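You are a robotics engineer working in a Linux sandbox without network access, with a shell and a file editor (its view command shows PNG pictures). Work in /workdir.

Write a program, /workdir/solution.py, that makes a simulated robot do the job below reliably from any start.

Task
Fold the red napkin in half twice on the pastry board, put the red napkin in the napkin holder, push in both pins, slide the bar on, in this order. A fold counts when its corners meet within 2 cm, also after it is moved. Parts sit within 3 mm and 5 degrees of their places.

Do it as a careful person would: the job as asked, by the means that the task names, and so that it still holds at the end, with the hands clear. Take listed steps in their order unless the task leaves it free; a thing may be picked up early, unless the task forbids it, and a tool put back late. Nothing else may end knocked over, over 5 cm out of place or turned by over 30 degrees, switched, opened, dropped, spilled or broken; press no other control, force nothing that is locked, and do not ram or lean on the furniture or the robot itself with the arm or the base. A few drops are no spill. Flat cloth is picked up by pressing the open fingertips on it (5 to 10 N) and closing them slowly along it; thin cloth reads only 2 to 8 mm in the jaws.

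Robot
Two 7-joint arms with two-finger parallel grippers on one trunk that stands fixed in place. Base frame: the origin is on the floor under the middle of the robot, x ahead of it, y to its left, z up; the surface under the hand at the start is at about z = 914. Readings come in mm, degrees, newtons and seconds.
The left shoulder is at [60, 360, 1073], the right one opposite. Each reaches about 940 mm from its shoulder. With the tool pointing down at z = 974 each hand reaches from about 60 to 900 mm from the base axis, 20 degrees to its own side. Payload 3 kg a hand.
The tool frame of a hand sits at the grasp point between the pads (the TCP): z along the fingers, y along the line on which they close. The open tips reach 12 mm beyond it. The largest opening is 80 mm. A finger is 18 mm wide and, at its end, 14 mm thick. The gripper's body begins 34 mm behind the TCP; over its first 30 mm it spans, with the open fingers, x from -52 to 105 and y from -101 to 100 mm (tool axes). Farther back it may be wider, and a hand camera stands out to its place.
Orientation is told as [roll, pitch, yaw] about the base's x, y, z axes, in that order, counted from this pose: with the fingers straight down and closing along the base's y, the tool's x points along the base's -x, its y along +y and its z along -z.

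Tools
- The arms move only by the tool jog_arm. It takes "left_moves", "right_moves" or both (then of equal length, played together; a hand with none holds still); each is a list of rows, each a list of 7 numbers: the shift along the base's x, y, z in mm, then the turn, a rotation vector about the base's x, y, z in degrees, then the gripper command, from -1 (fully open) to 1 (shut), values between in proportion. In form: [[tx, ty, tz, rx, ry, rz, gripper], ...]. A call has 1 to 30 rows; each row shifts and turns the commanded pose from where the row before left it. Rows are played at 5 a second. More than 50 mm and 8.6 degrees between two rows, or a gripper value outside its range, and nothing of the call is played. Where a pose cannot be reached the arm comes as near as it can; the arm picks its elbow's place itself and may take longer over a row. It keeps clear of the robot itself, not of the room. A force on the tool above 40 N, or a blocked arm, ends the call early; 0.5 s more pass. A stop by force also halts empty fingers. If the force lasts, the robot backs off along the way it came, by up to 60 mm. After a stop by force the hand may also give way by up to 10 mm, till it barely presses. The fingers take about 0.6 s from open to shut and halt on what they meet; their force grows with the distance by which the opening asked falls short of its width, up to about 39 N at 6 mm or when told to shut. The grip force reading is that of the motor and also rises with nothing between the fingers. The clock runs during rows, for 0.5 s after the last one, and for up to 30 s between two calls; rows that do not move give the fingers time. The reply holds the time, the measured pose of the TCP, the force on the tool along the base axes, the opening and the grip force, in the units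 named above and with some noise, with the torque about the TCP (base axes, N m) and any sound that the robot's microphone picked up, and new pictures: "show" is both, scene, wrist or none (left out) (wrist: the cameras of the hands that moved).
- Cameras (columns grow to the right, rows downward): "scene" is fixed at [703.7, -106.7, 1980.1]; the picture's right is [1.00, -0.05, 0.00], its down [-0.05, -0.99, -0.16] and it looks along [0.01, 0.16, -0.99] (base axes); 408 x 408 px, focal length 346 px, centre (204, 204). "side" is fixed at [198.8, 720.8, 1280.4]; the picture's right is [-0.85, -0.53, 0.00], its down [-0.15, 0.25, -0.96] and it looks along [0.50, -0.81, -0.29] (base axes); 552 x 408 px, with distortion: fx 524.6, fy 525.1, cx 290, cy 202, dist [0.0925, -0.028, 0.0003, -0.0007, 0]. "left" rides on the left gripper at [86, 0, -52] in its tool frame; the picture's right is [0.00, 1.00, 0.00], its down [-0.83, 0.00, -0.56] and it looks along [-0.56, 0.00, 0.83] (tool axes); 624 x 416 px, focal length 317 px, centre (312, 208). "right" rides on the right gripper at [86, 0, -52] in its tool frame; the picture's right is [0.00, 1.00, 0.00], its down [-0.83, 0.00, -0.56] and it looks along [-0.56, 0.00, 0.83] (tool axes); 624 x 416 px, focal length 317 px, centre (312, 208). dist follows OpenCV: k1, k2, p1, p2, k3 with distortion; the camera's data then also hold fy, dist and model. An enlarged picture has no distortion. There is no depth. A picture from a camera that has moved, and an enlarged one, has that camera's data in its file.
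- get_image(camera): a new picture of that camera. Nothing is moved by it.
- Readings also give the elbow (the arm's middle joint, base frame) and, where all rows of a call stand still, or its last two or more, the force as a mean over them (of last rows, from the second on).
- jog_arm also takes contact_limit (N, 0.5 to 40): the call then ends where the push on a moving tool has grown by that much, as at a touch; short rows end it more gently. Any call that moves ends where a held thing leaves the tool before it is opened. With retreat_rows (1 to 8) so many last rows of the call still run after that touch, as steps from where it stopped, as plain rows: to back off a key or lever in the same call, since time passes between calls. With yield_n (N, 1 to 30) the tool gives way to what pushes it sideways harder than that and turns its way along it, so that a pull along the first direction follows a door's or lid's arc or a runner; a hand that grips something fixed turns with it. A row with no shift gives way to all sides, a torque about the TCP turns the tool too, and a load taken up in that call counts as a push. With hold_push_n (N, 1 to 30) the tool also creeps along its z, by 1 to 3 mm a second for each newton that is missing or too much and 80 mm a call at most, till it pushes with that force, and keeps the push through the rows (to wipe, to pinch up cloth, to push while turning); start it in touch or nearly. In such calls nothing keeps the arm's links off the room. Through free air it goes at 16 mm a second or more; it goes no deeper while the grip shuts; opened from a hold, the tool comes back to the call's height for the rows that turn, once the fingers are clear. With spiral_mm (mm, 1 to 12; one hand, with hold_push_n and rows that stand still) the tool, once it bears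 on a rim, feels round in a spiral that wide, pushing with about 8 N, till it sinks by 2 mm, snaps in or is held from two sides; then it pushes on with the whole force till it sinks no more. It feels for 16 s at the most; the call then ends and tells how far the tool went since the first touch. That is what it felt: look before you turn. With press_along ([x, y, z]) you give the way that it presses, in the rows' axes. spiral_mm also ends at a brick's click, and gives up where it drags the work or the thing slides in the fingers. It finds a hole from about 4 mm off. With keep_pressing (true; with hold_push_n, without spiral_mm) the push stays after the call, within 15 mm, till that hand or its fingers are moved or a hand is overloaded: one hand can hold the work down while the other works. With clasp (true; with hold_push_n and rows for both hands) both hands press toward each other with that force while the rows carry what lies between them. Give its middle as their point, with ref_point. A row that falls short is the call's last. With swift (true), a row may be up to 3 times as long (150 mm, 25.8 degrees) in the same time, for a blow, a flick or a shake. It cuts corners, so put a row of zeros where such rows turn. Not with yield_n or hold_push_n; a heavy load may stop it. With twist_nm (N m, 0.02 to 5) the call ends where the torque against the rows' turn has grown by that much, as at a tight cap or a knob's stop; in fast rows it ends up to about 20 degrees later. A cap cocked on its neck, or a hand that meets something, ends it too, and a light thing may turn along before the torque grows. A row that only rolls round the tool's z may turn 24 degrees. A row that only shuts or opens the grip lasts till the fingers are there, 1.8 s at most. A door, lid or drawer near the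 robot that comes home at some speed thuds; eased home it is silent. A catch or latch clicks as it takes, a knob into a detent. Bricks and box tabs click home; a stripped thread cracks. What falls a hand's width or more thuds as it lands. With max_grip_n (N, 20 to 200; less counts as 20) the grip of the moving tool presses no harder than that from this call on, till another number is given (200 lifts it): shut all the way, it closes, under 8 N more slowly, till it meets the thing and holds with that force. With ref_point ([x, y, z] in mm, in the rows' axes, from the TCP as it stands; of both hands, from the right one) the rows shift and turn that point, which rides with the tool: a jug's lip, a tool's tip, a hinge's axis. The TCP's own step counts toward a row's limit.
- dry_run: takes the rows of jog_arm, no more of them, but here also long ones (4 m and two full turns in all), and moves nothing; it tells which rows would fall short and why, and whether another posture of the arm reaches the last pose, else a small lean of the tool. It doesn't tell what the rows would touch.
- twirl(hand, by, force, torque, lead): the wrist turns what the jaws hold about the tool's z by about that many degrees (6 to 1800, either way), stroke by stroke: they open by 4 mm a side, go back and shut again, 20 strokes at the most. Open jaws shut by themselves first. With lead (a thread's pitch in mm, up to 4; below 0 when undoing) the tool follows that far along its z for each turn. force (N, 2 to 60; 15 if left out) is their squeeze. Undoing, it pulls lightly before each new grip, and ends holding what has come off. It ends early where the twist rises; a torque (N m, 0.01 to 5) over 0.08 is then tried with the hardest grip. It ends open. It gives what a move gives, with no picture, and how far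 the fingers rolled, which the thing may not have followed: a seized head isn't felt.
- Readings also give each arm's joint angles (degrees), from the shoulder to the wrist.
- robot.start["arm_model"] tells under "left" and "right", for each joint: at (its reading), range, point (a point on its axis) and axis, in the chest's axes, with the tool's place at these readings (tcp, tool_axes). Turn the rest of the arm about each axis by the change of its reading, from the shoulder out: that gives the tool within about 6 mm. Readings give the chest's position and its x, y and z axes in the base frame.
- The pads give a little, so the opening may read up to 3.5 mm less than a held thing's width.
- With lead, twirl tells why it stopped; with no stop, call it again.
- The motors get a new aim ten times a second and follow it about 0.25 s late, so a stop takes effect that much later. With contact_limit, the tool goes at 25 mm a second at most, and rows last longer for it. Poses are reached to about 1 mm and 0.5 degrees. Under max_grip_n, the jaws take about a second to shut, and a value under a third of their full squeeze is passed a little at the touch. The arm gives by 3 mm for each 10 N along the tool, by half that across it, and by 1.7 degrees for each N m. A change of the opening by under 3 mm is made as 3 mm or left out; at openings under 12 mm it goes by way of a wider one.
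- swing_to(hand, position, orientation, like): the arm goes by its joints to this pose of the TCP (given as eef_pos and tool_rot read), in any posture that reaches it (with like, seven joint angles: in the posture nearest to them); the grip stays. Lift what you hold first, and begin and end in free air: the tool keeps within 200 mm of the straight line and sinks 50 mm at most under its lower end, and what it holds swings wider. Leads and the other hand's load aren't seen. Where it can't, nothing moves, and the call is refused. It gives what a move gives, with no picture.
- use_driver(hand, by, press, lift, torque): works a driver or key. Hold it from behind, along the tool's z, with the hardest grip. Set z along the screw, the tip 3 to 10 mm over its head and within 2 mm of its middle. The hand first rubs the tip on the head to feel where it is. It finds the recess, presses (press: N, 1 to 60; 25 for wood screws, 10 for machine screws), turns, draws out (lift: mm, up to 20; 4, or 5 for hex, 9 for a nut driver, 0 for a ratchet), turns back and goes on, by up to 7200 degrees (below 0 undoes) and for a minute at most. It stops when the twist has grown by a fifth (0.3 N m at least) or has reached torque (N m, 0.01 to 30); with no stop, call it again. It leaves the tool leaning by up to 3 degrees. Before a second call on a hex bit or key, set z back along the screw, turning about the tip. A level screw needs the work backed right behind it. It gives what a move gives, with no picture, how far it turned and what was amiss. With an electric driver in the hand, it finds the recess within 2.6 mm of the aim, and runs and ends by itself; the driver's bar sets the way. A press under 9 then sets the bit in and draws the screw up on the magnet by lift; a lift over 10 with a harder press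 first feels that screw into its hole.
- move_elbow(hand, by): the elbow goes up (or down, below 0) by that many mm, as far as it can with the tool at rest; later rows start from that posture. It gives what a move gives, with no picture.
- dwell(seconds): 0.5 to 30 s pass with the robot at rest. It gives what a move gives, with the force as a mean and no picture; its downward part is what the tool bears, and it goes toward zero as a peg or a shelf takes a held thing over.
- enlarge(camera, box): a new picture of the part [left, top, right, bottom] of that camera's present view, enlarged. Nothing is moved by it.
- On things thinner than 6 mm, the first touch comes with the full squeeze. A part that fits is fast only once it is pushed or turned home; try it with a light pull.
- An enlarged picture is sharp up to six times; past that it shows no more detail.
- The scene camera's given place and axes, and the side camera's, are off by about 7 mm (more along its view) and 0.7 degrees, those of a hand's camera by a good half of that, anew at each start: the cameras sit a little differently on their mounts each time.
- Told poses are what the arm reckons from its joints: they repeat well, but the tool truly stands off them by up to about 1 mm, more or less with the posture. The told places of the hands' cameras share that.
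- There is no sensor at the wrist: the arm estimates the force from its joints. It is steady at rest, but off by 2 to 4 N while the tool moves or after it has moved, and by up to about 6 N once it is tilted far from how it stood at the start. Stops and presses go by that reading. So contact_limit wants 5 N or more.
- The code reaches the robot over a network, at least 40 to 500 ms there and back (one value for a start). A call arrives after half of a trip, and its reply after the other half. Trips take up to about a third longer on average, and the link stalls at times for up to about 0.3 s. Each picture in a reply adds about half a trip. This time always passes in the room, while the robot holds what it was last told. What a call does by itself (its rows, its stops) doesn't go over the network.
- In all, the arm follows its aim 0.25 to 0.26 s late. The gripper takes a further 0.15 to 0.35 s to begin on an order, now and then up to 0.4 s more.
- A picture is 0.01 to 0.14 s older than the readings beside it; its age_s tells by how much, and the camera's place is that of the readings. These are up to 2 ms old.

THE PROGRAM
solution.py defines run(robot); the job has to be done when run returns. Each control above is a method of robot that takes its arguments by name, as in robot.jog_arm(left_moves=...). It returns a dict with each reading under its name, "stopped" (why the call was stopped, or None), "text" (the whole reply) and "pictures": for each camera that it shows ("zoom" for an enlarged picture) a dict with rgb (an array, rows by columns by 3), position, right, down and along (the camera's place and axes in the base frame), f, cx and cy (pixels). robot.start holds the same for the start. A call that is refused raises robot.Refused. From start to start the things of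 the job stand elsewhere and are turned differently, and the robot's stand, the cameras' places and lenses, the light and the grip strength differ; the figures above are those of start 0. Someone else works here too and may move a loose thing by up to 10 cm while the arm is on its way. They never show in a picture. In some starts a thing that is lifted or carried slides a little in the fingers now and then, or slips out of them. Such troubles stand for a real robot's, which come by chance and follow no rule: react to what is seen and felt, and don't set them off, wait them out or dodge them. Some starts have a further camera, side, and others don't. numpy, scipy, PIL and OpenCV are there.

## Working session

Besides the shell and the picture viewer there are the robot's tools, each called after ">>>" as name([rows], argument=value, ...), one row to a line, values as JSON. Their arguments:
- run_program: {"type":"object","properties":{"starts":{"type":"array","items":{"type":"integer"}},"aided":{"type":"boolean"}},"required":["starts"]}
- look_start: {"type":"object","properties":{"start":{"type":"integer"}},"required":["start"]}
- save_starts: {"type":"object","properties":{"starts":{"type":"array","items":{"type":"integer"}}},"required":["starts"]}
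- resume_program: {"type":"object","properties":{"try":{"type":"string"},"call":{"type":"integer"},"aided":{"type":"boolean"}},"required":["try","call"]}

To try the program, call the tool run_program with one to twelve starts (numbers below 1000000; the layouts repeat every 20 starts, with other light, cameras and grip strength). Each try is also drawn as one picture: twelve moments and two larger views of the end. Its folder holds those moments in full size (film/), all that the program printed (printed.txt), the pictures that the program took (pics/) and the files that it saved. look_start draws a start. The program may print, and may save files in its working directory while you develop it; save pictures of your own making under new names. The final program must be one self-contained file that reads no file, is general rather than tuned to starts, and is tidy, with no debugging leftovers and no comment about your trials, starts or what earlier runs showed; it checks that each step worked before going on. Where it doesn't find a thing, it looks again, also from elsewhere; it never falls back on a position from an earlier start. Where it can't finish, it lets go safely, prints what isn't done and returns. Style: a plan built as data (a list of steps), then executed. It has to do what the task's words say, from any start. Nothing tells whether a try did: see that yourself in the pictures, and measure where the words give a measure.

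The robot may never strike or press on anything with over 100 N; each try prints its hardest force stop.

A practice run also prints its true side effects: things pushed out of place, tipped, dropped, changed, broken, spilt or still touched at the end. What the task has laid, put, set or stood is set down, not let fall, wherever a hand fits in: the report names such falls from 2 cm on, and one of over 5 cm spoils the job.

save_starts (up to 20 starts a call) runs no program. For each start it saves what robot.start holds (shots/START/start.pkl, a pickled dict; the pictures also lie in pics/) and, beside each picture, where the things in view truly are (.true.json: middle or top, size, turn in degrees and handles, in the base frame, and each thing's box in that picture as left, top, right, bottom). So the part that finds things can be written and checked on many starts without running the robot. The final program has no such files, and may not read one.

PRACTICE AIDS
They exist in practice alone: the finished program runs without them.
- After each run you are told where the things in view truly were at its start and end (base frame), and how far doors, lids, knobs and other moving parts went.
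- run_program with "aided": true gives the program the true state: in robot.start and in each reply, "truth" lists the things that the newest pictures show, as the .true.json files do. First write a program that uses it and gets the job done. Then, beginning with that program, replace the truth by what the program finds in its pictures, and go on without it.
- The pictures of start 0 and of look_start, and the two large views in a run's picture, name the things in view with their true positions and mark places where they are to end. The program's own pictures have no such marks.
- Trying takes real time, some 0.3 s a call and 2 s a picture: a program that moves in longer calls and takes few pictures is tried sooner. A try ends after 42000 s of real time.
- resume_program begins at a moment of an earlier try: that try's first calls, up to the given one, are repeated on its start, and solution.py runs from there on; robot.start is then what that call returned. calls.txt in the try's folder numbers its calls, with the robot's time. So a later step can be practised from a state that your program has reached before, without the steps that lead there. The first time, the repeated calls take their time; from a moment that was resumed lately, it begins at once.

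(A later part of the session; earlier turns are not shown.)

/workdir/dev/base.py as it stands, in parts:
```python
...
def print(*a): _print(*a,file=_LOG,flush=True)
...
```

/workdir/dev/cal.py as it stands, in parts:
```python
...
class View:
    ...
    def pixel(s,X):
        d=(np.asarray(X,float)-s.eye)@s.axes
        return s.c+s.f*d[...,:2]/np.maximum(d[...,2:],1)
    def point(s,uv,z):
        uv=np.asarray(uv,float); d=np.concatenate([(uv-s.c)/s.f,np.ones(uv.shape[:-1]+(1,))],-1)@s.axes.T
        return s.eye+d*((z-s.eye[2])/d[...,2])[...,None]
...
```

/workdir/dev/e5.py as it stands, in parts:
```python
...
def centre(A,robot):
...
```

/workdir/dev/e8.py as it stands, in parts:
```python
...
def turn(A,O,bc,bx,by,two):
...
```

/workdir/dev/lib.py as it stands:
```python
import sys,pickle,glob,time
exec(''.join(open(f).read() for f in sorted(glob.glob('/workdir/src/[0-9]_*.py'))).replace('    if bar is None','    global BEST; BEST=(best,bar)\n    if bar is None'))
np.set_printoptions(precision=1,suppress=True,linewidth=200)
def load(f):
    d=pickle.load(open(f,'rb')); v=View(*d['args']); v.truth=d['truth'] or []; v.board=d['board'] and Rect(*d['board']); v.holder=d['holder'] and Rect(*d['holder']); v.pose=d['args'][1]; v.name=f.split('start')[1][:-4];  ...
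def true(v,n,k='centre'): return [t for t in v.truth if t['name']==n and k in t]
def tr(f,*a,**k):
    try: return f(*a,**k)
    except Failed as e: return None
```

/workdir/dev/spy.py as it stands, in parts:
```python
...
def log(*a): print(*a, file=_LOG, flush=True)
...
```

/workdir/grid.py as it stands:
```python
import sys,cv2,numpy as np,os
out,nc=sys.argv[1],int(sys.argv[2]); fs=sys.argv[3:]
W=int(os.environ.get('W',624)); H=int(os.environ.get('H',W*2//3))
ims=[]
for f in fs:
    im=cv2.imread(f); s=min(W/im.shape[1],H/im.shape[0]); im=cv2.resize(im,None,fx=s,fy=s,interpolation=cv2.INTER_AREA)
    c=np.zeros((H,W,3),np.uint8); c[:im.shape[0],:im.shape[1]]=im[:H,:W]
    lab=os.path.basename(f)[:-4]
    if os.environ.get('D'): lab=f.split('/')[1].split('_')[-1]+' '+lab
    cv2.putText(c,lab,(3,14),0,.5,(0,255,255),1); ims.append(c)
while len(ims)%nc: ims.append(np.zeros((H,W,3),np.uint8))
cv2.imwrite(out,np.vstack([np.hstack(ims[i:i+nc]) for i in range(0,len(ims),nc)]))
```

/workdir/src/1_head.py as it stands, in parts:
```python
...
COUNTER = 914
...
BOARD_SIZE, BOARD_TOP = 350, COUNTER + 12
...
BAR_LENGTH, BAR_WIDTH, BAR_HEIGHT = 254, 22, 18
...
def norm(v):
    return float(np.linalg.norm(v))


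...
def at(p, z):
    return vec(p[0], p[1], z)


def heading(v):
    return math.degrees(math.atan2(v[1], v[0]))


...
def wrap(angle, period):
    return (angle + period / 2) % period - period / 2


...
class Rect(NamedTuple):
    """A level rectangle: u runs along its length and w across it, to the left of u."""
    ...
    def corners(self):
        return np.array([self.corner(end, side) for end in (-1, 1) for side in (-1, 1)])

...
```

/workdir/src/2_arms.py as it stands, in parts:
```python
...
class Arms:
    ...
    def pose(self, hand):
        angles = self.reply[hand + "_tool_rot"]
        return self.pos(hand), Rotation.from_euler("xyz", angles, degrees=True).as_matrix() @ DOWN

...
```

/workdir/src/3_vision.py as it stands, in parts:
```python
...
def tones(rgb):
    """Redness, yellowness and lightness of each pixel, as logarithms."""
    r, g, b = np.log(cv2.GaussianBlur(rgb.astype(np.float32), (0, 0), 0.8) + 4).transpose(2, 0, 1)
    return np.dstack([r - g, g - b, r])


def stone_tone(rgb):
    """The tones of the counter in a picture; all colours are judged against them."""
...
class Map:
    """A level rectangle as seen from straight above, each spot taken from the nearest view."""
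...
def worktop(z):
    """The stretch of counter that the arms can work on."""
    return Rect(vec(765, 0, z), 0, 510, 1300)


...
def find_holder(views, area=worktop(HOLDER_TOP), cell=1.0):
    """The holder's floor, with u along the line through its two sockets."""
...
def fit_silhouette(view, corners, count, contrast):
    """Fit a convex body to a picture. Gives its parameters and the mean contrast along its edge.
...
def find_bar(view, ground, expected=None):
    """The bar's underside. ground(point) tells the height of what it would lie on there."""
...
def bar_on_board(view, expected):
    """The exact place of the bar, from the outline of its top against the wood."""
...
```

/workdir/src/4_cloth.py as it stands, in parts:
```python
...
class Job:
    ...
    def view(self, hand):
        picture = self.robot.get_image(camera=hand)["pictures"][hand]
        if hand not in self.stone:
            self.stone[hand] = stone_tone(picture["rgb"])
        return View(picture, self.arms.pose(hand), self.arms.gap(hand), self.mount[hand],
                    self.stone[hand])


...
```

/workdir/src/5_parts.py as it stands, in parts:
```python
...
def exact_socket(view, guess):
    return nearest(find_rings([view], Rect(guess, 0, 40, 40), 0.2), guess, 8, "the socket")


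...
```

```bash
cd /workdir && grep -v "  T red\|view" runs/065_start42/log.txt | cut -c1-210 | sed -n '/STEP slide the bar/,$p' | head -120
```

```text
STEP slide the bar on call 164
ACT bar_is_on
  #165 t=275.0/5 | l 600.1,329.6,1089.8 r-0,0,-90 F-0.5,-0.4,1.5 g31.7 | r 688.1,-332.2,1094.5 r1,-0,90 F0.5,1.4,-2 g79.9  
GOAL bar_is_on False [682.6,-299.8 yaw 0.2 132x126]
ACT fetch_bar
  #167 t=277.5/5 | l 700.2,350.6,1119.4 r-0,0,-90 F1.5,1.2,0.7 g79.5 | r 598.7,-329.9,1088.8 r0,-0,90 F-0.6,0.9,0.9 g79.9  
    = find_bar [701.6,309.4 yaw 5.2 254x22]
  #169 t=280.8/7 | l 698.5,338.8,1036.7 r-0,0,-85 F0.4,-0.3,3.1 g79.5  
    = find_bar [701.6,310 yaw 5.0 254x22]
  #171 t=285.7/14 | l 702.1,309.5,972.6 r-0,0,5 F0.6,0.7,2.1 g31.7  
  #172 t=286.8/3 | l 702.4,309.1,951.3 r-0,0,5 F-0.9,0.1,0.6 g31.7  
  #173 t=287.8/3 | l 701.8,310.5,949.9 r-0,0,5 F-0.1,-1.5,0.3 g31.7  
  #174 t=289.6/5 | l 701.4,310.6,926.9 r-0,0,5 F-1.4,1.3,2.5 g31.7 {'contact_limit': 10} 
  #175 t=291.1/5 | l 701.5,310.7,927.1 r-0,0,5 F-1.5,1.1,2.8 g21.8  
  #176 t=292.7/8 | l 701,310,962.9 r-0,0,5 F-0.2,0.5,-1.8 g21.8  
  #177 t=295.9/17 | l 686.8,6.9,962.5 r-0,-0,-90 F-0.5,1.3,-3 g21.8  
  #178 t=299.8/17 | l 687,7,939.2 r-0,0,-90 F0.8,0.4,-1.2 g21.8 {'contact_limit': 8} stopped in row 15 (left hand): the force on the tool changed by as much as was asked; the commanded pose now lies on the row'
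   >> stopped in row 15 (left hand): the force on the tool changed by as much as was asked; the commanded pose now lies on the row's line, as far along as the tool got
  #179 t=301.0/5 | l 687.1,6.9,939.5 r-0,0,-90 F0.8,0.3,1.3 g32.0  
  #180 t=302.5/4 | l 687.1,6.7,984.1 r-0,0,-90 F-0.5,-0.5,0.6 g32.0  
ACT slide_bar_on
  #181 t=305.9/10 | l 601.1,328.2,1090.2 r0,0,-90 F0.4,0.1,1.4 g32.0 | r 686.2,-115.1,1038 r0,-0,50 F0.4,0.1,0.6 g32.0  
  #182 t=308.1/6 | r 651.1,4.7,1010.2 r0,-0,-0 F2.5,1.7,0.3 g32.0  
      T weight bar 687,8,935 y-90.0 t0; 
    = find_bar [687.2,7 yaw -89.5 254x22]
    = bar_on_board [685.5,4.8 yaw -89.7 254x22]
  #184 t=314.1/14 | r 683.2,4.8,984.5 r1,-0,90 F1.7,1.2,0.7 g32.0  
  #185 t=315.2/3 | r 683.1,5,962.6 r1,-0,90 F0.7,1,-0.1 g32.0  
  #186 t=316.2/3 | r 685.4,4.1,963 r0,0,90 F-0.1,1.6,0.5 g32.0  
  #187 t=317.2/3 | r 686.3,5.4,964.7 r0,0,90 F0.2,0.5,0.2 g32.0  
  #188 t=318.3/3 | r 685.3,4.2,963.7 r0,0,90 F0.1,0.4,0.8 g32.0  
  #189 t=320.1/6 | r 685.5,3.9,955.3 r-0,0,90 F0.8,0.7,0.9 g32.0 {'contact_limit': 10} stopped in row 5 (right hand): the force on the tool changed by as much as was asked; the commanded pose now lies on the ro
   >> stopped in row 5 (right hand): the force on the tool changed by as much as was asked; the commanded pose now lies on the row's line, as far along as the tool got
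  #190 t=321.1/4 | r 684.9,5.2,985.8 r0,0,90 F0,-0.6,-0.3 g32.0  
FAIL slide_bar_on Failed('the fingers do not get round the bar') 
  #191 t=323.3/5 | l 600.2,330.5,1090.3 r0,0,-90 F0.2,-0.2,0.3 g62.0  
  #192 t=324.5/3 | l 600.3,330.4,1090.3 r0,0,-90 F0.1,-0.1,0.1 g62.0  
  #193 t=326.1/5 | r 685,5.1,986 r0,0,90 F-0.2,-0.8,0.6 g62.0  
  #194 t=327.4/3 | r 684.5,5.4,1039.8 r0,0,90 F1.5,1.1,0.1 g62.0  
ACT bar_is_on
  #195 t=330.8/9 | l 600.2,329.2,1090.4 r0,0,-90 F0.6,1.3,-0.1 g62.0 | r 687.9,-330.3,1094.5 r0,0,90 F-0.1,0.6,1.8 g79.9  
      T weight bar 699,-50,935 y-90.0 t0; 
GOAL bar_is_on False [682.6,-299.8 yaw 0.2 132x126]
ACT fetch_bar
  #197 t=334.1/8 | l 700.1,129.8,1130.7 r0,0,-90 F-1,0.1,1.6 g79.9 | r 699.5,-129.5,1129.1 r0,0,90 F1.6,0,-1.8 g79.9  
    = find_board [792.6,5.5 yaw -0.2 350x350]
  #200 t=338.5/9 | l 688.4,6.6,1120.4 r3,-2,-90 F-0.2,0.8,-0.7 g79.9 | r 598.9,-329.4,1089.1 r0,0,90 F0.2,1,-1.1 g79.9  
    = find_bar [699.6,-50.1 yaw -89.8 254x22]
  #202 t=344.8/16 | l 670.3,-50.5,1050.5 r-0,0,-0 F-0.3,-0.1,1.8 g79.9  
    = find_bar [698.5,-49.9 yaw -89.8 254x22]
  #204 t=350.0/12 | l 698.5,-51.1,985.5 r-0,0,-90 F-0.5,1.6,1.5 g32.0  
  #205 t=351.0/3 | l 699.2,-50.5,964.5 r-0,0,-90 F-1.8,0.3,0.5 g32.0  
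  #206 t=352.0/3 | l 697.7,-49.7,961.8 r-0,0,-90 F0.5,-1,0.7 g32.0  
  #207 t=353.1/3 | l 699.2,-49.2,963.2 r0,-0,-90 F-1.1,1,0.7 g32.0  
  #208 t=354.1/3 | l 698.3,-50,962.6 r-0,0,-90 F-1.4,-0.1,0.8 g32.0  
  #209 t=355.9/4 | l 698.7,-50.5,939.1 r-0,0,-90 F0.4,0.9,2.9 g32.0 {'contact_limit': 10} 
  #210 t=357.6/5 | l 698.7,-50.6,939.3 r-0,0,-90 F0.4,1.1,2.8 g21.8  
  #211 t=358.8/6 | l 698.1,-50.4,962.7 r-0,0,-90 F1.1,0.7,-4 g21.8  
  #212 t=360.1/5 | l 687.2,6.1,962.3 r-0,-0,-90 F1.1,-1.1,-0.2 g21.8  
  #213 t=364.0/16 | l 687.6,5.2,939.5 r-0,0,-90 F1.2,0.5,-1 g21.8 {'contact_limit': 8} stopped in row 15 (left hand): the force on the tool changed by as much as was asked; the commanded pose now lies on the ro
   >> stopped in row 15 (left hand): the force on the tool changed by as much as was asked; the commanded pose now lies on the row's line, as far along as the tool got
  #214 t=365.9/7 | l 687.7,5.2,939.6 r-0,-0,-90 F1.1,0.8,1.1 g32.0  
  #215 t=367.3/4 | l 687.5,5.8,983.8 r-0,-0,-90 F0.9,-0.9,0.2 g32.0  
ACT slide_bar_on
  #216 t=370.3/9 | l 599.4,330.7,1089.4 r0,0,-90 F2,-1.8,0.6 g32.0 | r 686.3,-113.4,1038.5 r0,0,50 F1.2,1,-0.5 g32.0  
  #217 t=372.5/7 | r 651.5,5.2,1010.4 r0,0,-0 F-0.3,0,0 g32.0  
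      T weight bar 688,6,935 y-90.0 t0; 
    = find_bar [686.6,5 yaw -89.8 254x22]
    = bar_on_board [686.6,2.9 yaw -90.0 254x22]
  #219 t=377.7/12 | r 685.5,2.6,984 r0,-0,90 F0.1,1.7,-0.7 g32.0  
  #220 t=378.7/3 | r 685,3,962.2 r0,0,90 F0.9,-0.2,-0.6 g32.0  
  #221 t=379.8/3 | r 687.3,2.5,964.4 r0,0,90 F0.6,0.7,-1 g32.0  
  #222 t=380.8/3 | r 686.2,2.4,964.1 r-0,-0,90 F0.7,0.9,-1.3 g32.0  
  #223 t=382.6/6 | r 686.3,3.2,940.9 r-0,-0,90 F1,0.3,1.6 g32.0 {'contact_limit': 10} 
  #224 t=384.1/6 | r 686.3,3.1,940.6 r-0,-0,90 F0.9,0.4,1.3 g21.8  
  #225 t=385.4/6 | r 686.3,2.7,962 r-0,-0,90 F1.4,0.6,-3.1 g21.8  
  #226 t=389.0/21 | r 688.5,-342,1002.6 r-0,0,90 F0.9,0.4,-2.5 g21.8  
      T weight bar 689,-340,997 y-90.0 t0; 
    = find_holder [689,-302.5 yaw 0.3 210x210]
    = exact_socket [575.2, -302.6, 940.0]
    = exact_socket [803.0, -302.0, 940.0]
  #228 t=392.9/18 | r 689.3,-302.5,999.9 r-0,-0,-180 F0.1,0.1,-1.9 g21.8  
  #229 t=394.0/4 | r 689.4,-301.9,1001.3 r0,0,-179 F0.5,0.4,-2.6 g21.8  
  #230 t=395.0/4 | r 688.6,-302.2,1001.7 r0,0,-180 F0.1,0.4,-1.8 g21.8  
  #231 t=399.5/22 | r 689.6,-301.8,974.4 r0,0,-180 F0.6,1.6,-0.7 g21.8 {'contact_limit': 9} stopped in row 18 (right hand): the force on the tool changed by as much as was asked; the commanded pose now lies on 
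   >> stopped in row 18 (right hand): the force on the tool changed by as much as was asked; the commanded pose now lies on the row's line, as far along as the tool got
  #232 t=417.0/189 | r 689.1,-301.6,973.3 r0,0,-179 F3.8,2.4,6.5 g21.8 {'hold_push_n': 12, 'spiral_mm': 4} 
   >> the right tool went since the first touch: [-0.3, 0.3, -1.0]
FAIL slide_bar_on Failed('the bar does not slide down the pins') 
  #233 t=418.4/8 | l 599.2,330.6,1089.5 r0,0,-90 F-0.3,0.6,0.4 g62.0  
  #234 t=419.4/6 | l 598.7,330.5,1089.3 r0,0,-90 F1,-0.4,1.2 g62.0  
  #235 t=420.9/13 | r 686.2,-302.1,997.7 r0,0,-180 F2.2,0.5,-3.9 g21.8  
  #236 t=424.1/80 | r 684.4,4.6,998.5 r0,-0,89 F-1.5,-4.5,-0.7 g21.8  
  #237 t=429.6/45 | r 684.7,4,960.5 r-0,0,90 F0,-4.7,-1.4 g21.8 {'contact_limit': 8} stopped in row 23 (right hand): the force on the tool changed by as much as was asked; the commanded pose now lies on the row
   >> stopped in row 23 (right hand): the force on the tool changed by as much as was asked; the commanded pose now lies on the row's line, as far along as the tool got
  #238 t=431.5/11 | r 684.4,4.1,960.6 r-0,0,90 F1.5,-0.1,1.1 g32.0  
  #239 t=432.9/4 | r 685.1,5.1,1005.2 r-0,0,89 F-0.4,-1.2,-0.5 g32.0  
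  #240 t=434.4/4 | r 685,5.4,1005.3 r0,0,89 F-0.3,-1.2,-0.2 g62.0  
  #241 t=435.4/3 | r 686.6,6,1040 r0,0,89 F0.1,0.1,-0.1 g62.0  
ACT bar_is_on
  #242 t=438.1/8 | l 599.3,329.9,1089.7 r0,0,-90 F-0.5,1.1,0.6 g62.0 | r 689.9,-330.8,1095.3 r0,-0,89 F1,0.1,1 g79.9  
      T pastry board 893,203,926 y-123.0
      T napkin holder 617,23,922 y-123.0
      T weight bar 687,3,944 y-87.0 t6; 
      T brass pin 553,-74,950 y164.0 t0; 681,119,950 y164.0 t1; 
      T bottle stopper 681,296,924 y-90.0 t81; 
GOAL bar_is_on False [682.6,-299.8 yaw 0.2 132x126]
ACT fetch_bar
  #244 t=440.8/7 | l 700.2,130.2,1130.2 r-0,0,-90 F-0.2,1,1.5 g79.9 | r 701.3,-128.6,1129.2 r0,0,89 F1.5,1.5,0.2 g79.9  
    = find_board [887.4,191.4 yaw -34.0 350x350]
  #247 t=445.2/9 | l 685.1,6.2,1120.4 r2,-1,-90 F-0.7,-1,0.6 g79.9 | r 601.6,-327.4,1090.2 r0,-0,89 F0.1,-1.1,-1.3 g79.9  
  #249 t=450.8/12 | l 599,329.3,1090.2 r0,0,-90 F1.1,2.7,2.4 g79.9 | r 682.1,-79.1,1119.7 r0,0,90 F1.4,1.8,-0.5 g79.9  
    = find_bar [688.9,15.7 yaw -87.2 254x22]
  #251 t=456.4/14 | r 660.4,15.7,1038.4 r0,0,2 F0,1.7,0.7 g79.9  
    = find_bar [703.1,11 yaw -89.5 254x22]
  #253 t=459.3/7 | r 674.5,12.7,1038.3 r0,-0,-0 F-0.6,0.1,-0.3 g79.9  
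    = find_bar [702.7,11.3 yaw -89.4 254x22]
  #255 t=464.5/14 | r 704.5,13.4,974 r0,-0,90 F-0.5,0.9,0.6 g32.0  
  #256 t=465.7/10 | r 704.5,13.6,965.3 r1,-0,90 F0.7,3,1.3 g32.0  stopped in row 1 (right hand): the force on the tool passed its limit at 48 N (the readings are from after the stop); the commanded pose is now 
   >> stopped in row 1 (right hand): the force on the tool passed its limit at 48 N (the readings are from after the stop); the commanded pose is now the measured one
```

```bash
cd /workdir && cat > dev/h1.py <<'E'
exec(open('/workdir/dev/lib.py').read())
import re,os
def bar2(view, expected):
    rough = find_bar(view, lambda p: BOARD_TOP, expected)
    middle = view.point(view.pixel(rough.centre + BAR_HEIGHT * Z), BOARD_TOP + BAR_HEIGHT)
    scale = (view.eye[2]-middle[2])/(view.eye[2]-rough.centre[2]-BAR_HEIGHT)
    def face(p):
        return Rect(middle + at(p, 0), rough.yaw + p[2] / 2, BAR_LENGTH*scale+2*p[3], BAR_WIDTH)
    p, _ = fit_silhouette(view, lambda p: face(p).corners(), 4, any_contrast)
    return face(p), rough._replace(centre=middle,length=BAR_LENGTH*scale)
E1=[]
for d in sorted(glob.glob('runs/0[3-6]*')):
    fs=sorted(glob.glob(d+'/v*slide_bar_on_r.pkl'))
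    for a,b in zip(fs,fs[1:]):
        va,vb=load(a),load(b)
        if va.pose[0][1]<-150 or vb.pose[0][1]>-150 or abs(va.pose[1][0,0]+1)>.1: continue
        t=true(va,'weight bar'); h=true(vb,'napkin holder','top')
        if not t or not h: continue
        c=np.array(t[0]['centre'],float); hc=np.array(h[0]['top'],float)
        try:
            old=bar_on_board(va,at(c,926)); new,rough=bar2(va,at(c,926))
            H=find_holder([vb]); s=[exact_socket(vb,at(H.point(e*116),940)) for e in (-1,1)]
        except Failed as e: print(a,e); continue
        es=turn(-90*Z)@((s[0]+s[1])/2-hc)
        r=[(x.centre-c-es)[:2] for x in (old,new,rough)]; E1.append(np.ravel(r))
        print(va.name[:8],d[5:8],'sock',es[:2],f'{norm(s[0]-s[1])/232*254:.1f}','old',r[0],'new',r[1],f'{new.length:.1f}','rough',r[2],f'{rough.length:.1f}', 'yaw',np.array([wrap(x.yaw-t[0]['yaw'],180)-heading(s[1]-s[0])+h[0]['yaw'] for x in (old,new,rough)]))
E1=np.array(E1); print(E1.mean(0),E1.std(0))
E
python3 dev/h1.py; grep -c "spiral" runs/0[3-6]*/log.txt | grep -v ":0" | head -20
```

```text
33/v168_ 041 sock [0.3 0.6] 255.5 old [ 0.6 -0.2] new [ 0.6 -0.2] 254.3 rough [-1.8 -0.1] 255.6 yaw [-0.5 -0.5 -0.3]
40/v176_ 041 sock [ 0.3 -0.9] 254.2 old [0.9 1.2] new [0.9 1.1] 253.6 rough [-0.3  0.9] 254.1 yaw [0.  0.  0.1]
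42/v169_ 041 sock [-2.9  1. ] 247.9 old [1.2 0.7] new [ 1.2 -1.9] 248.2 rough [-0.1 -1.5] 248.5 yaw [0.9 0.9 1.1]
46/v347_ 041 sock [-2.5  1.2] 252.5 old [ 1.6 -2.1] new [ 1.6 -2.2] 252.6 rough [ 0.5 -1.7] 252.9 yaw [0.5 0.5 0.6]
48/v172_ 041 sock [-1.1 -0.6] 253.3 old [2.5 0.6] new [2.5 0.5] 253.8 rough [0.6 0.6] 254.2 yaw [-0.3 -0.3 -0. ]
52/v181_ 041 sock [ 1.3 -0.1] 255.5 old [-0.5  0.8] new [-0.4  0.8] 255.0 rough [-1.3  1.1] 256.5 yaw [-0.  -0.  -0.2]
56/v172_ 041 sock [-0.6 -0. ] 253.6 old [0.8 0.1] new [0.8 0.1] 253.9 rough [ 0.6 -0. ] 254.2 yaw [-0.2 -0.2  0.1]
60/v174_ 041 sock [-1.1 -0.6] 253.8 old [2.8 0.5] new [2.8 0.5] 253.3 rough [1.1 0.6] 254.2 yaw [-0.3 -0.3 -0.2]
62/v181_ 041 sock [-1.2  0.9] 251.6 old [ 1.2 -1. ] new [ 1.2 -1. ] 251.0 rough [-0.3 -0.9] 251.8 yaw [0.4 0.4 0.6]
67/v172_ 041 sock [-1.3 -0.6] 254.7 old [ 3.2 -0.1] new [ 3.2 -0. ] 254.4 rough [1.8 0.1] 255.5 yaw [-0.4 -0.4 -0.1]
71/v025_ 047 sock [-0.3  0.6] 253.3 old [ 0.8 -1. ] new [ 0.8 -0.9] 252.7 rough [-0.7 -1.1] 252.9 yaw [0.1 0.1 0.4]
101/v187 065 sock [-0.9  1. ] 252.9 old [-0.2 -0.3] new [-0.2 -0.1] 252.3 rough [-0.6 -0.5] 253.4 yaw [0.7 0.8 0.8]
105/v314 065 sock [-0.4  0.4] 253.8 old [ 1.3 -0.3] new [ 1.3 -0.4] 254.3 rough [ 0.4 -0.4] 254.2 yaw [-0.3 -0.4 -0.1]
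109/v215 065 sock [-1.8 -1. ] 251.4 old [2.2 0.7] new [2.3 0.7] 252.5 rough [1.8 1. ] 251.8 yaw [0.1 0.1 0.2]
150/v190 065 sock [1.8 1.9] 253.8 old [-2.4 -1.6] new [-2.4 -1.9] 253.4 rough [-3.8 -1.9] 254.3 yaw [0.9 0.9 1.2]
151/v176 065 sock [-1.5  0.3] 253.8 old [ 1.  -1.1] new [ 1. -1.] 253.7 rough [ 0.5 -1.3] 254.2 yaw [-0.3 -0.2 -0.1]
152/v186 065 sock [1.5 1.3] 252.0 old [-1.7  0.5] new [-1.7  0.5] 251.3 rough [-3.   0.7] 252.2 yaw [0.5 0.5 0.7]
153/v180 065 sock [-0.   0.5] 254.4 old [-0.2 -0.3] new [-0.2 -0.3] 253.0 rough [-2.  -0.5] 254.6 yaw [0.4 0.4 0.8]
155/v186 065 sock [0.2 1.5] 252.7 old [-1.  -0.2] new [-1.  -0.4] 251.9 rough [-2.7  0. ] 252.9 yaw [-0.1 -0.1  0.3]
158/v234 065 sock [-1.9  1.6] 252.0 old [-0.2 -1.4] new [-0.2 -1.3] 252.2 rough [-0.6 -1.1] 253.2 yaw [-0.2 -0.2 -0.2]
42/v218_ 065 sock [-2.3  0.9] 249.4 old [ 0.9 -4. ] new [ 0.9 -2.2] 249.9 rough [-0.2 -1.9] 251.8 yaw [-0.2 -0.2  0.1]
54/v252_ 065 sock [-1. -0.] 252.7 old [ 0.6 -0.2] new [ 2.3 -0.3] 252.8 rough [ 0.5 -0. ] 254.1 yaw [0.8 0.7 0.8]
[ 0.7 -0.4  0.8 -0.5 -0.4 -0.4] [1.3 1.1 1.4 1.  1.4 0.9]
runs/041_start42/log.txt:1
runs/041_start60/log.txt:1
runs/051_start101/log.txt:1
runs/065_start150/log.txt:1
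runs/065_start42/log.txt:1
runs/065_start54/log.txt:1
```

```bash
cd /workdir && for d in 041_start42 041_start60 051_start101 065_start54; do grep -v "  T red\|view\|>> stopped" runs/$d/log.txt | grep -B2 -A2 spiral_mm | cut -c1-150; echo; done; for d in runs/050*; do grep -c spiral $d/calls.txt; done | tr '\n' ' '; for d in runs/041* runs/065*; do grep "contact_limit': 9" $d/log.txt | head -1| cut -c1-100; done
```

```text
  #180 t=297.8/4 | r 688.6,-303.4,1001.2 r0,0,180 F1,0.2,-3.3 g21.8  
  #181 t=300.5/15 | r 688.9,-303.1,992.2 r0,0,180 F-0.3,1,-3.4 g21.8 {'contact_limit': 9} stopped in row 9 (right hand): the force on the tool changed
  #182 t=315.5/74 | r 689.6,-297.5,954 r0,1,-180 F-0.6,0.6,-2.7 g21.8 {'hold_push_n': 12, 'spiral_mm': 4} stopped in row 2 (right hand): it sank and b
   >> the right tool went since the first touch: [0.4, 5.4, -38.0]
  #183 t=317.4/6 | r 689.7,-297.5,954 r0,1,-180 F-0.6,0.8,-0.5 g32.0  

  #141 t=189.0/4 | r 574.6,-300.9,991 r0,0,90 F-0.1,-0.3,1.7 g8.0  
  #142 t=191.0/8 | r 575,-301.2,983.3 r0,0,90 F-0.3,-0.7,1.7 g8.0 {'contact_limit': 7} stopped in row 7 (right hand): the force on the tool changed by
  #143 t=209.2/182 | r 574.8,-300.8,966.2 r-0,0,91 F-2.7,0.2,10.7 g8.0 {'hold_push_n': 12, 'spiral_mm': 4} 
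   >> the right tool went since the first touch: [0.1, 0.4, -0.7]
  #144 t=211.6/10 | r 574.8,-300.9,966.2 r0,0,91 F0.3,0.4,1.9 g31.8  

      T brass pin 671,372,946 y-114.0 t0; 718,353,958 y-106.0 t0; 
  #7 t=113.0/5 | l 718.5,354.7,980.8 r0,0,-90 F-1.5,2,-0.1 g6.6 {'contact_limit': 7} stopped in row 5 (left hand): the force on the tool changed by as
  #8 t=130.2/50 | l 718.4,354.1,979.4 r1,0,-90 F0.9,1.8,8.3 g6.6 {'hold_push_n': 12, 'spiral_mm': 4} 
   >> the left tool went since the first touch: [-0.5, -0.6, -1.6]
  #9 t=131.8/4 | l 718.3,354.1,979.4 r1,0,-90 F-1.1,3.1,0.2 g31.5  

  #221 t=284.6/3 | r 574.9,-351,1007.3 r0,-0,90 F2.1,-1.4,-1.7 g7.7  
  #222 t=288.3/16 | r 574.4,-350.8,982.9 r0,-0,90 F1,-1.4,-0.8 g7.7 {'contact_limit': 7} stopped in row 15 (right hand): the force on the tool changed
  #223 t=306.4/180 | r 575,-350.5,966.1 r-0,-0,90 F2.1,-2.7,8.3 g7.7 {'hold_push_n': 12, 'spiral_mm': 4} 
   >> the right tool went since the first touch: [-0.1, 0.1, -0.5]
  #224 t=308.2/9 | r 574.9,-350.6,966 r-0,0,90 F2.5,-0.8,0.2 g31.7  

0 0 0 0 0 0 0 0 0 0 0 0   #181 t=263.8/28 | r 689.4,-349.3,954.5 r-0,0,-180 F1.3,-1.8,-1.3 g21.8 {'contact_limit': 9} stoppe
  #189 t=286.4/24 | r 691.1,-300.1,955.3 r0,0,-180 F0.5,1.3,-2.2 g21.8 {'contact_limit': 9} stopped 
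  #181 t=300.5/15 | r 688.9,-303.1,992.2 r0,0,180 F-0.3,1,-3.4 g21.8 {'contact_limit': 9} stopped in
  #359 t=474.0/39 | r 689.2,-352.1,957.2 r0,0,180 F-0.5,0,-2.2 g22.0 {'contact_limit': 9} stopped in
  #182 t=301.0/28 | r 690.8,-300.8,954.3 r0,0,-180 F-0.7,-0.2,-1.8 g22.0 {'contact_limit': 9} stoppe
  #194 t=301.9/31 | r 689.8,-298.9,954.9 r-0,-0,-180 F1.3,-0.9,2.2 g22.0 {'contact_limit': 9} 
  #187 t=246.7/31 | r 690.3,-300.3,954.5 r0,0,180 F-1.9,-0.4,3 g21.8 {'contact_limit': 9} 
  #186 t=277.1/28 | r 690.7,-300.7,953.9 r0,0,180 F0.3,-1.1,4.2 g21.7 {'contact_limit': 9} 
  #193 t=320.9/23 | r 689,-301.3,955.4 r-0,-0,-180 F-0.3,0,-1.1 g21.8 {'contact_limit': 9} stopped i
  #183 t=287.4/29 | r 690.4,-351.5,954.4 r0,0,180 F-1.6,-1,0.6 g21.8 {'contact_limit': 9} 
  #201 t=290.5/30 | r 688.4,-350.7,955.8 r-0,0,180 F-2.6,-1.6,4.5 g21.9 {'contact_limit': 9} 
  #325 t=549.1/34 | r 689,-299.9,954.6 r0,0,-180 F-1.4,-1.9,3.5 g21.8 {'contact_limit': 9} 
  #228 t=325.6/24 | r 691.5,-300.9,954.2 r0,0,180 F-2.3,0.6,3.8 g21.8 {'contact_limit': 9} 
  #203 t=271.9/44 | r 687.4,-298,959.5 r0,-0,180 F0.2,0.1,-2.6 g21.8 {'contact_limit': 9} stopped in
  #187 t=286.1/29 | r 690.1,-301.2,954.8 r-0,0,-180 F-2.1,-1.4,2.7 g21.8 {'contact_limit': 9} 
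  #197 t=292.5/30 | r 689.4,-298.3,953.9 r0,0,-180 F-2.6,-0.8,4.5 g22.0 {'contact_limit': 9} 
  #190 t=267.1/28 | r 689.2,-350.4,955.5 r0,0,-180 F-2.4,0.1,4.3 g21.8 {'contact_limit': 9} 
  #199 t=327.2/29 | r 689.2,-299.8,954.9 r-0,0,-180 F-1,-0.5,4.5 g22.0 {'contact_limit': 9} 
  #246 t=363.8/34 | r 688.2,-301.6,956 r0,0,180 F-0.2,-0.9,3.5 g21.8 {'contact_limit': 9} 
  #231 t=399.5/22 | r 689.6,-301.8,974.4 r0,0,-180 F0.6,1.6,-0.7 g21.8 {'contact_limit': 9} stopped 
  #264 t=373.1/31 | r 690.8,-351.8,954.6 r-0,0,-180 F2.1,-1.9,3.4 g22.0 {'contact_limit': 9} 
```

```bash
cd /workdir && ls runs/065_start150/v19* runs/065_start150/v20* runs/065_start42/v22*; D=1 W=620 python3 grid.py v/g.png 3 runs/065_start150/v190*.png runs/065_start150/v198*.png runs/065_start150/v208*.png runs/065_start42/v218*.png runs/065_start42/v227*.png runs/065_start54/v252*.png
```

```text
runs/065_start150/v190_slide_bar_on_r.pkl
runs/065_start150/v190_slide_bar_on_r.png
runs/065_start150/v198_slide_bar_on_r.pkl
runs/065_start150/v198_slide_bar_on_r.png
runs/065_start150/v208_bar_is_on_r.pkl
runs/065_start150/v208_bar_is_on_r.png
runs/065_start42/v227_slide_bar_on_r.pkl
runs/065_start42/v227_slide_bar_on_r.png
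```

View /workdir/v/g.png

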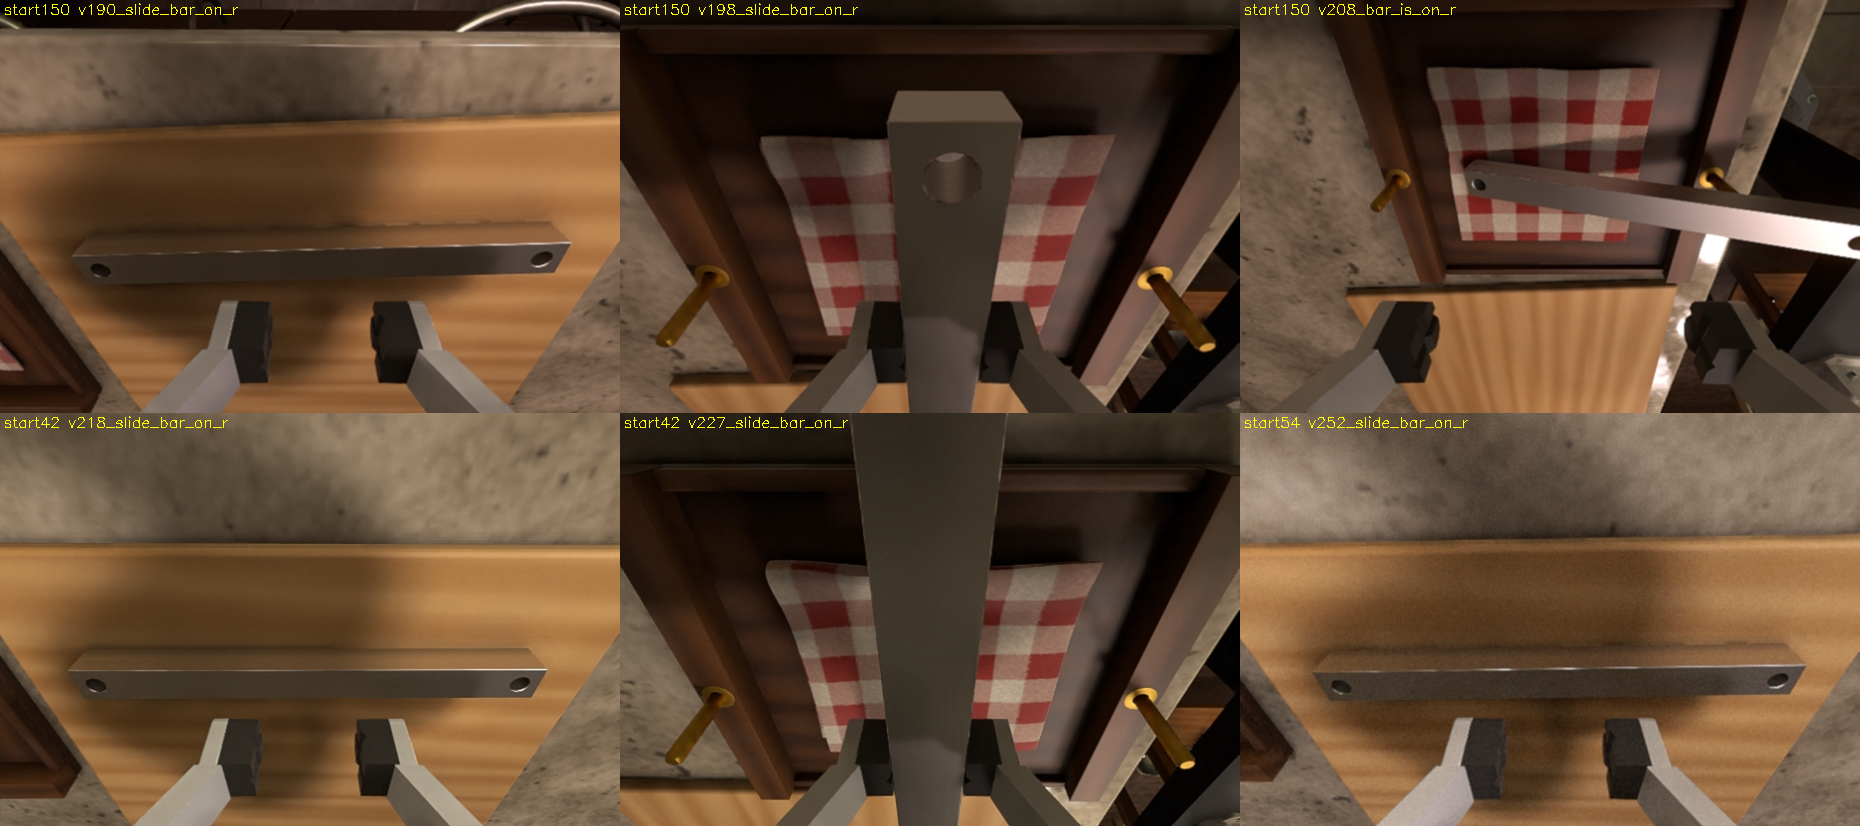

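```bash
cd /workdir && cat > dev/h2.py <<'E'
import re,glob,numpy as np
for d in sorted(glob.glob('runs/0[2-6]*')):
    try: L=open(d+'/log.txt').read().splitlines()
    except: continue
    last={}; act=''; n=''
    for l in L:
        if l.startswith('ACT'): act=l[4:]
        if l.startswith('  #'): n=l.split()[0]+' '+l.split()[1]
        m=re.match(r'\s+T (napkin holder|pin block|pastry board|bottle stopper|weight bar|red napkin) ([-\d.]+),([-\d.]+),([-\d.]+)',l)
        if m:
            p=np.array([float(x) for x in m.groups()[1:]]); k=m[1]
            if k in last:
                D=np.linalg.norm((p-last[k][0])[:2])
                if 15<D<125 and abs(p[2]-last[k][0][2])<(2 if k!='red napkin' else 13) and (k!='red napkin' or act in('measures','survey','look_for_holder')): print(d[5:],k,last[k][0],p,round(D),last[k][1],'->',act,n)
            last[k]=p,act
E
python3 dev/h2.py | grep -v "red napkin.*\(fold\|carry\)" | cut -c1-170 | tail -40
```

```text
029_start23 red napkin [765. 173. 927.] [754. 196. 927.] 25 test -> survey #61 t=133.6/7
034_start26 pastry board [806. -44. 926.] [813. -27. 926.] 18 fold_again -> carry_napkin #59 t=86.5/11
034_start31 pastry board [736.  24. 926.] [743.  40. 926.] 17 fold_again -> carry_napkin #56 t=101.9/15
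034_start35 pastry board [754.  20. 926.] [764.  44. 926.] 26  -> carry_napkin #57 t=87.5/11
034_start39 pastry board [767.  15. 926.] [773.  30. 926.] 16 fold_again -> carry_napkin #57 t=92.7/12
039_start42 napkin holder [ 691. -289.  922.] [ 691. -312.  922.] 23 carry_napkin -> carry_napkin #68 t=113.5/6
048_start71 weight bar [692.   0. 937.] [648.  21. 937.] 49 fetch_bar -> fetch_bar #31 t=487.6/5
057_start105 napkin holder [ 690. -300.  922.] [ 690. -336.  922.] 36  -> stroke_flat #80 t=124.4/8
057_start21 napkin holder [ 690. -350.  922.] [ 690. -382.  922.] 32  -> stroke_flat #79 t=117.8/13
057_start35 napkin holder [ 690. -300.  922.] [ 689. -315.  922.] 15  -> stroke_flat #81 t=99.5/11
057_start48 napkin holder [ 690. -300.  922.] [ 689. -332.  922.] 32  -> stroke_flat #79 t=128.5/16
057_start50 napkin holder [ 690. -300.  922.] [ 690. -331.  922.] 31  -> stroke_flat #77 t=98.2/8
057_start54 napkin holder [ 690. -350.  922.] [ 690. -384.  922.] 34  -> stroke_flat #79 t=104.1/7
059_start54 napkin holder [ 690. -350.  922.] [ 691. -334.  922.] 16  -> carry_napkin #67 t=84.9/3
065_start42 weight bar [687.   8. 935.] [699. -50. 935.] 59 slide_bar_on -> bar_is_on #195 t=330.8/9
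065_start42 weight bar [699. -50. 935.] [688.   6. 935.] 57 bar_is_on -> slide_bar_on #217 t=372.5/7
065_start42 bottle stopper [661. 253. 924.] [681. 296. 924.] 47  -> bar_is_on #242 t=438.1/8
```

```bash
cd /workdir && cat > dev/h3.py <<'E'
exec(open('/workdir/dev/lib.py').read())
def stone2(view):
    top = Map([view], worktop(COUNTER), 4)
    t = top.tones[top.seen]
    t = t[t[:, 2] > np.percentile(t[:, 2], 90) - 0.9]
    counts, red, yellow = np.histogram2d(t[:, 0], t[:, 1], np.arange(-0.6, 1.2, 0.02))
    i, j = np.unravel_index(cv2.GaussianBlur(counts, (0, 0), 1.5).argmax(), counts.shape)
    return np.median(t[np.linalg.norm(t[:, :2] - (red[i], yellow[j]), axis=1) < 0.12], 0)
seen=set(); R=[]
for f in sorted(glob.glob('runs/*/v00[23]_calibrate_*.pkl'))[::-1]:
    k=f.split('start')[1]
    if k in seen: continue
    seen.add(k); d=pickle.load(open(f,'rb')); a=d['args']; v=View(*a[:3])
    o=stone_tone(a[0]['rgb']); n=stone2(v); R.append((k,o,n))
np.set_printoptions(precision=2)
D=np.array([n-o for k,o,n in R]); N=np.array([n for k,o,n in R]); print(len(R),np.median(D,0),D.std(0),N.min(0),N.max(0),N.std(0))
for k,o,n in R:
    if np.any(np.abs(n-o-np.median(D,0))>[.025,.025,.15]) or n[0]>.28 or n[1]>.33 or n[1]<0.05: print(k,o,n)
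E
python3 dev/h3.py
```

```text
108 [ 0.    0.01 -0.04] [0.01 0.04 0.06] [-0.05  0.09  4.53] [0.48 0.41 5.04] [0.05 0.04 0.12]
156/v002_calibrate_l.pkl [0.33 0.02 4.53] [0.48 0.41 5.02]
```

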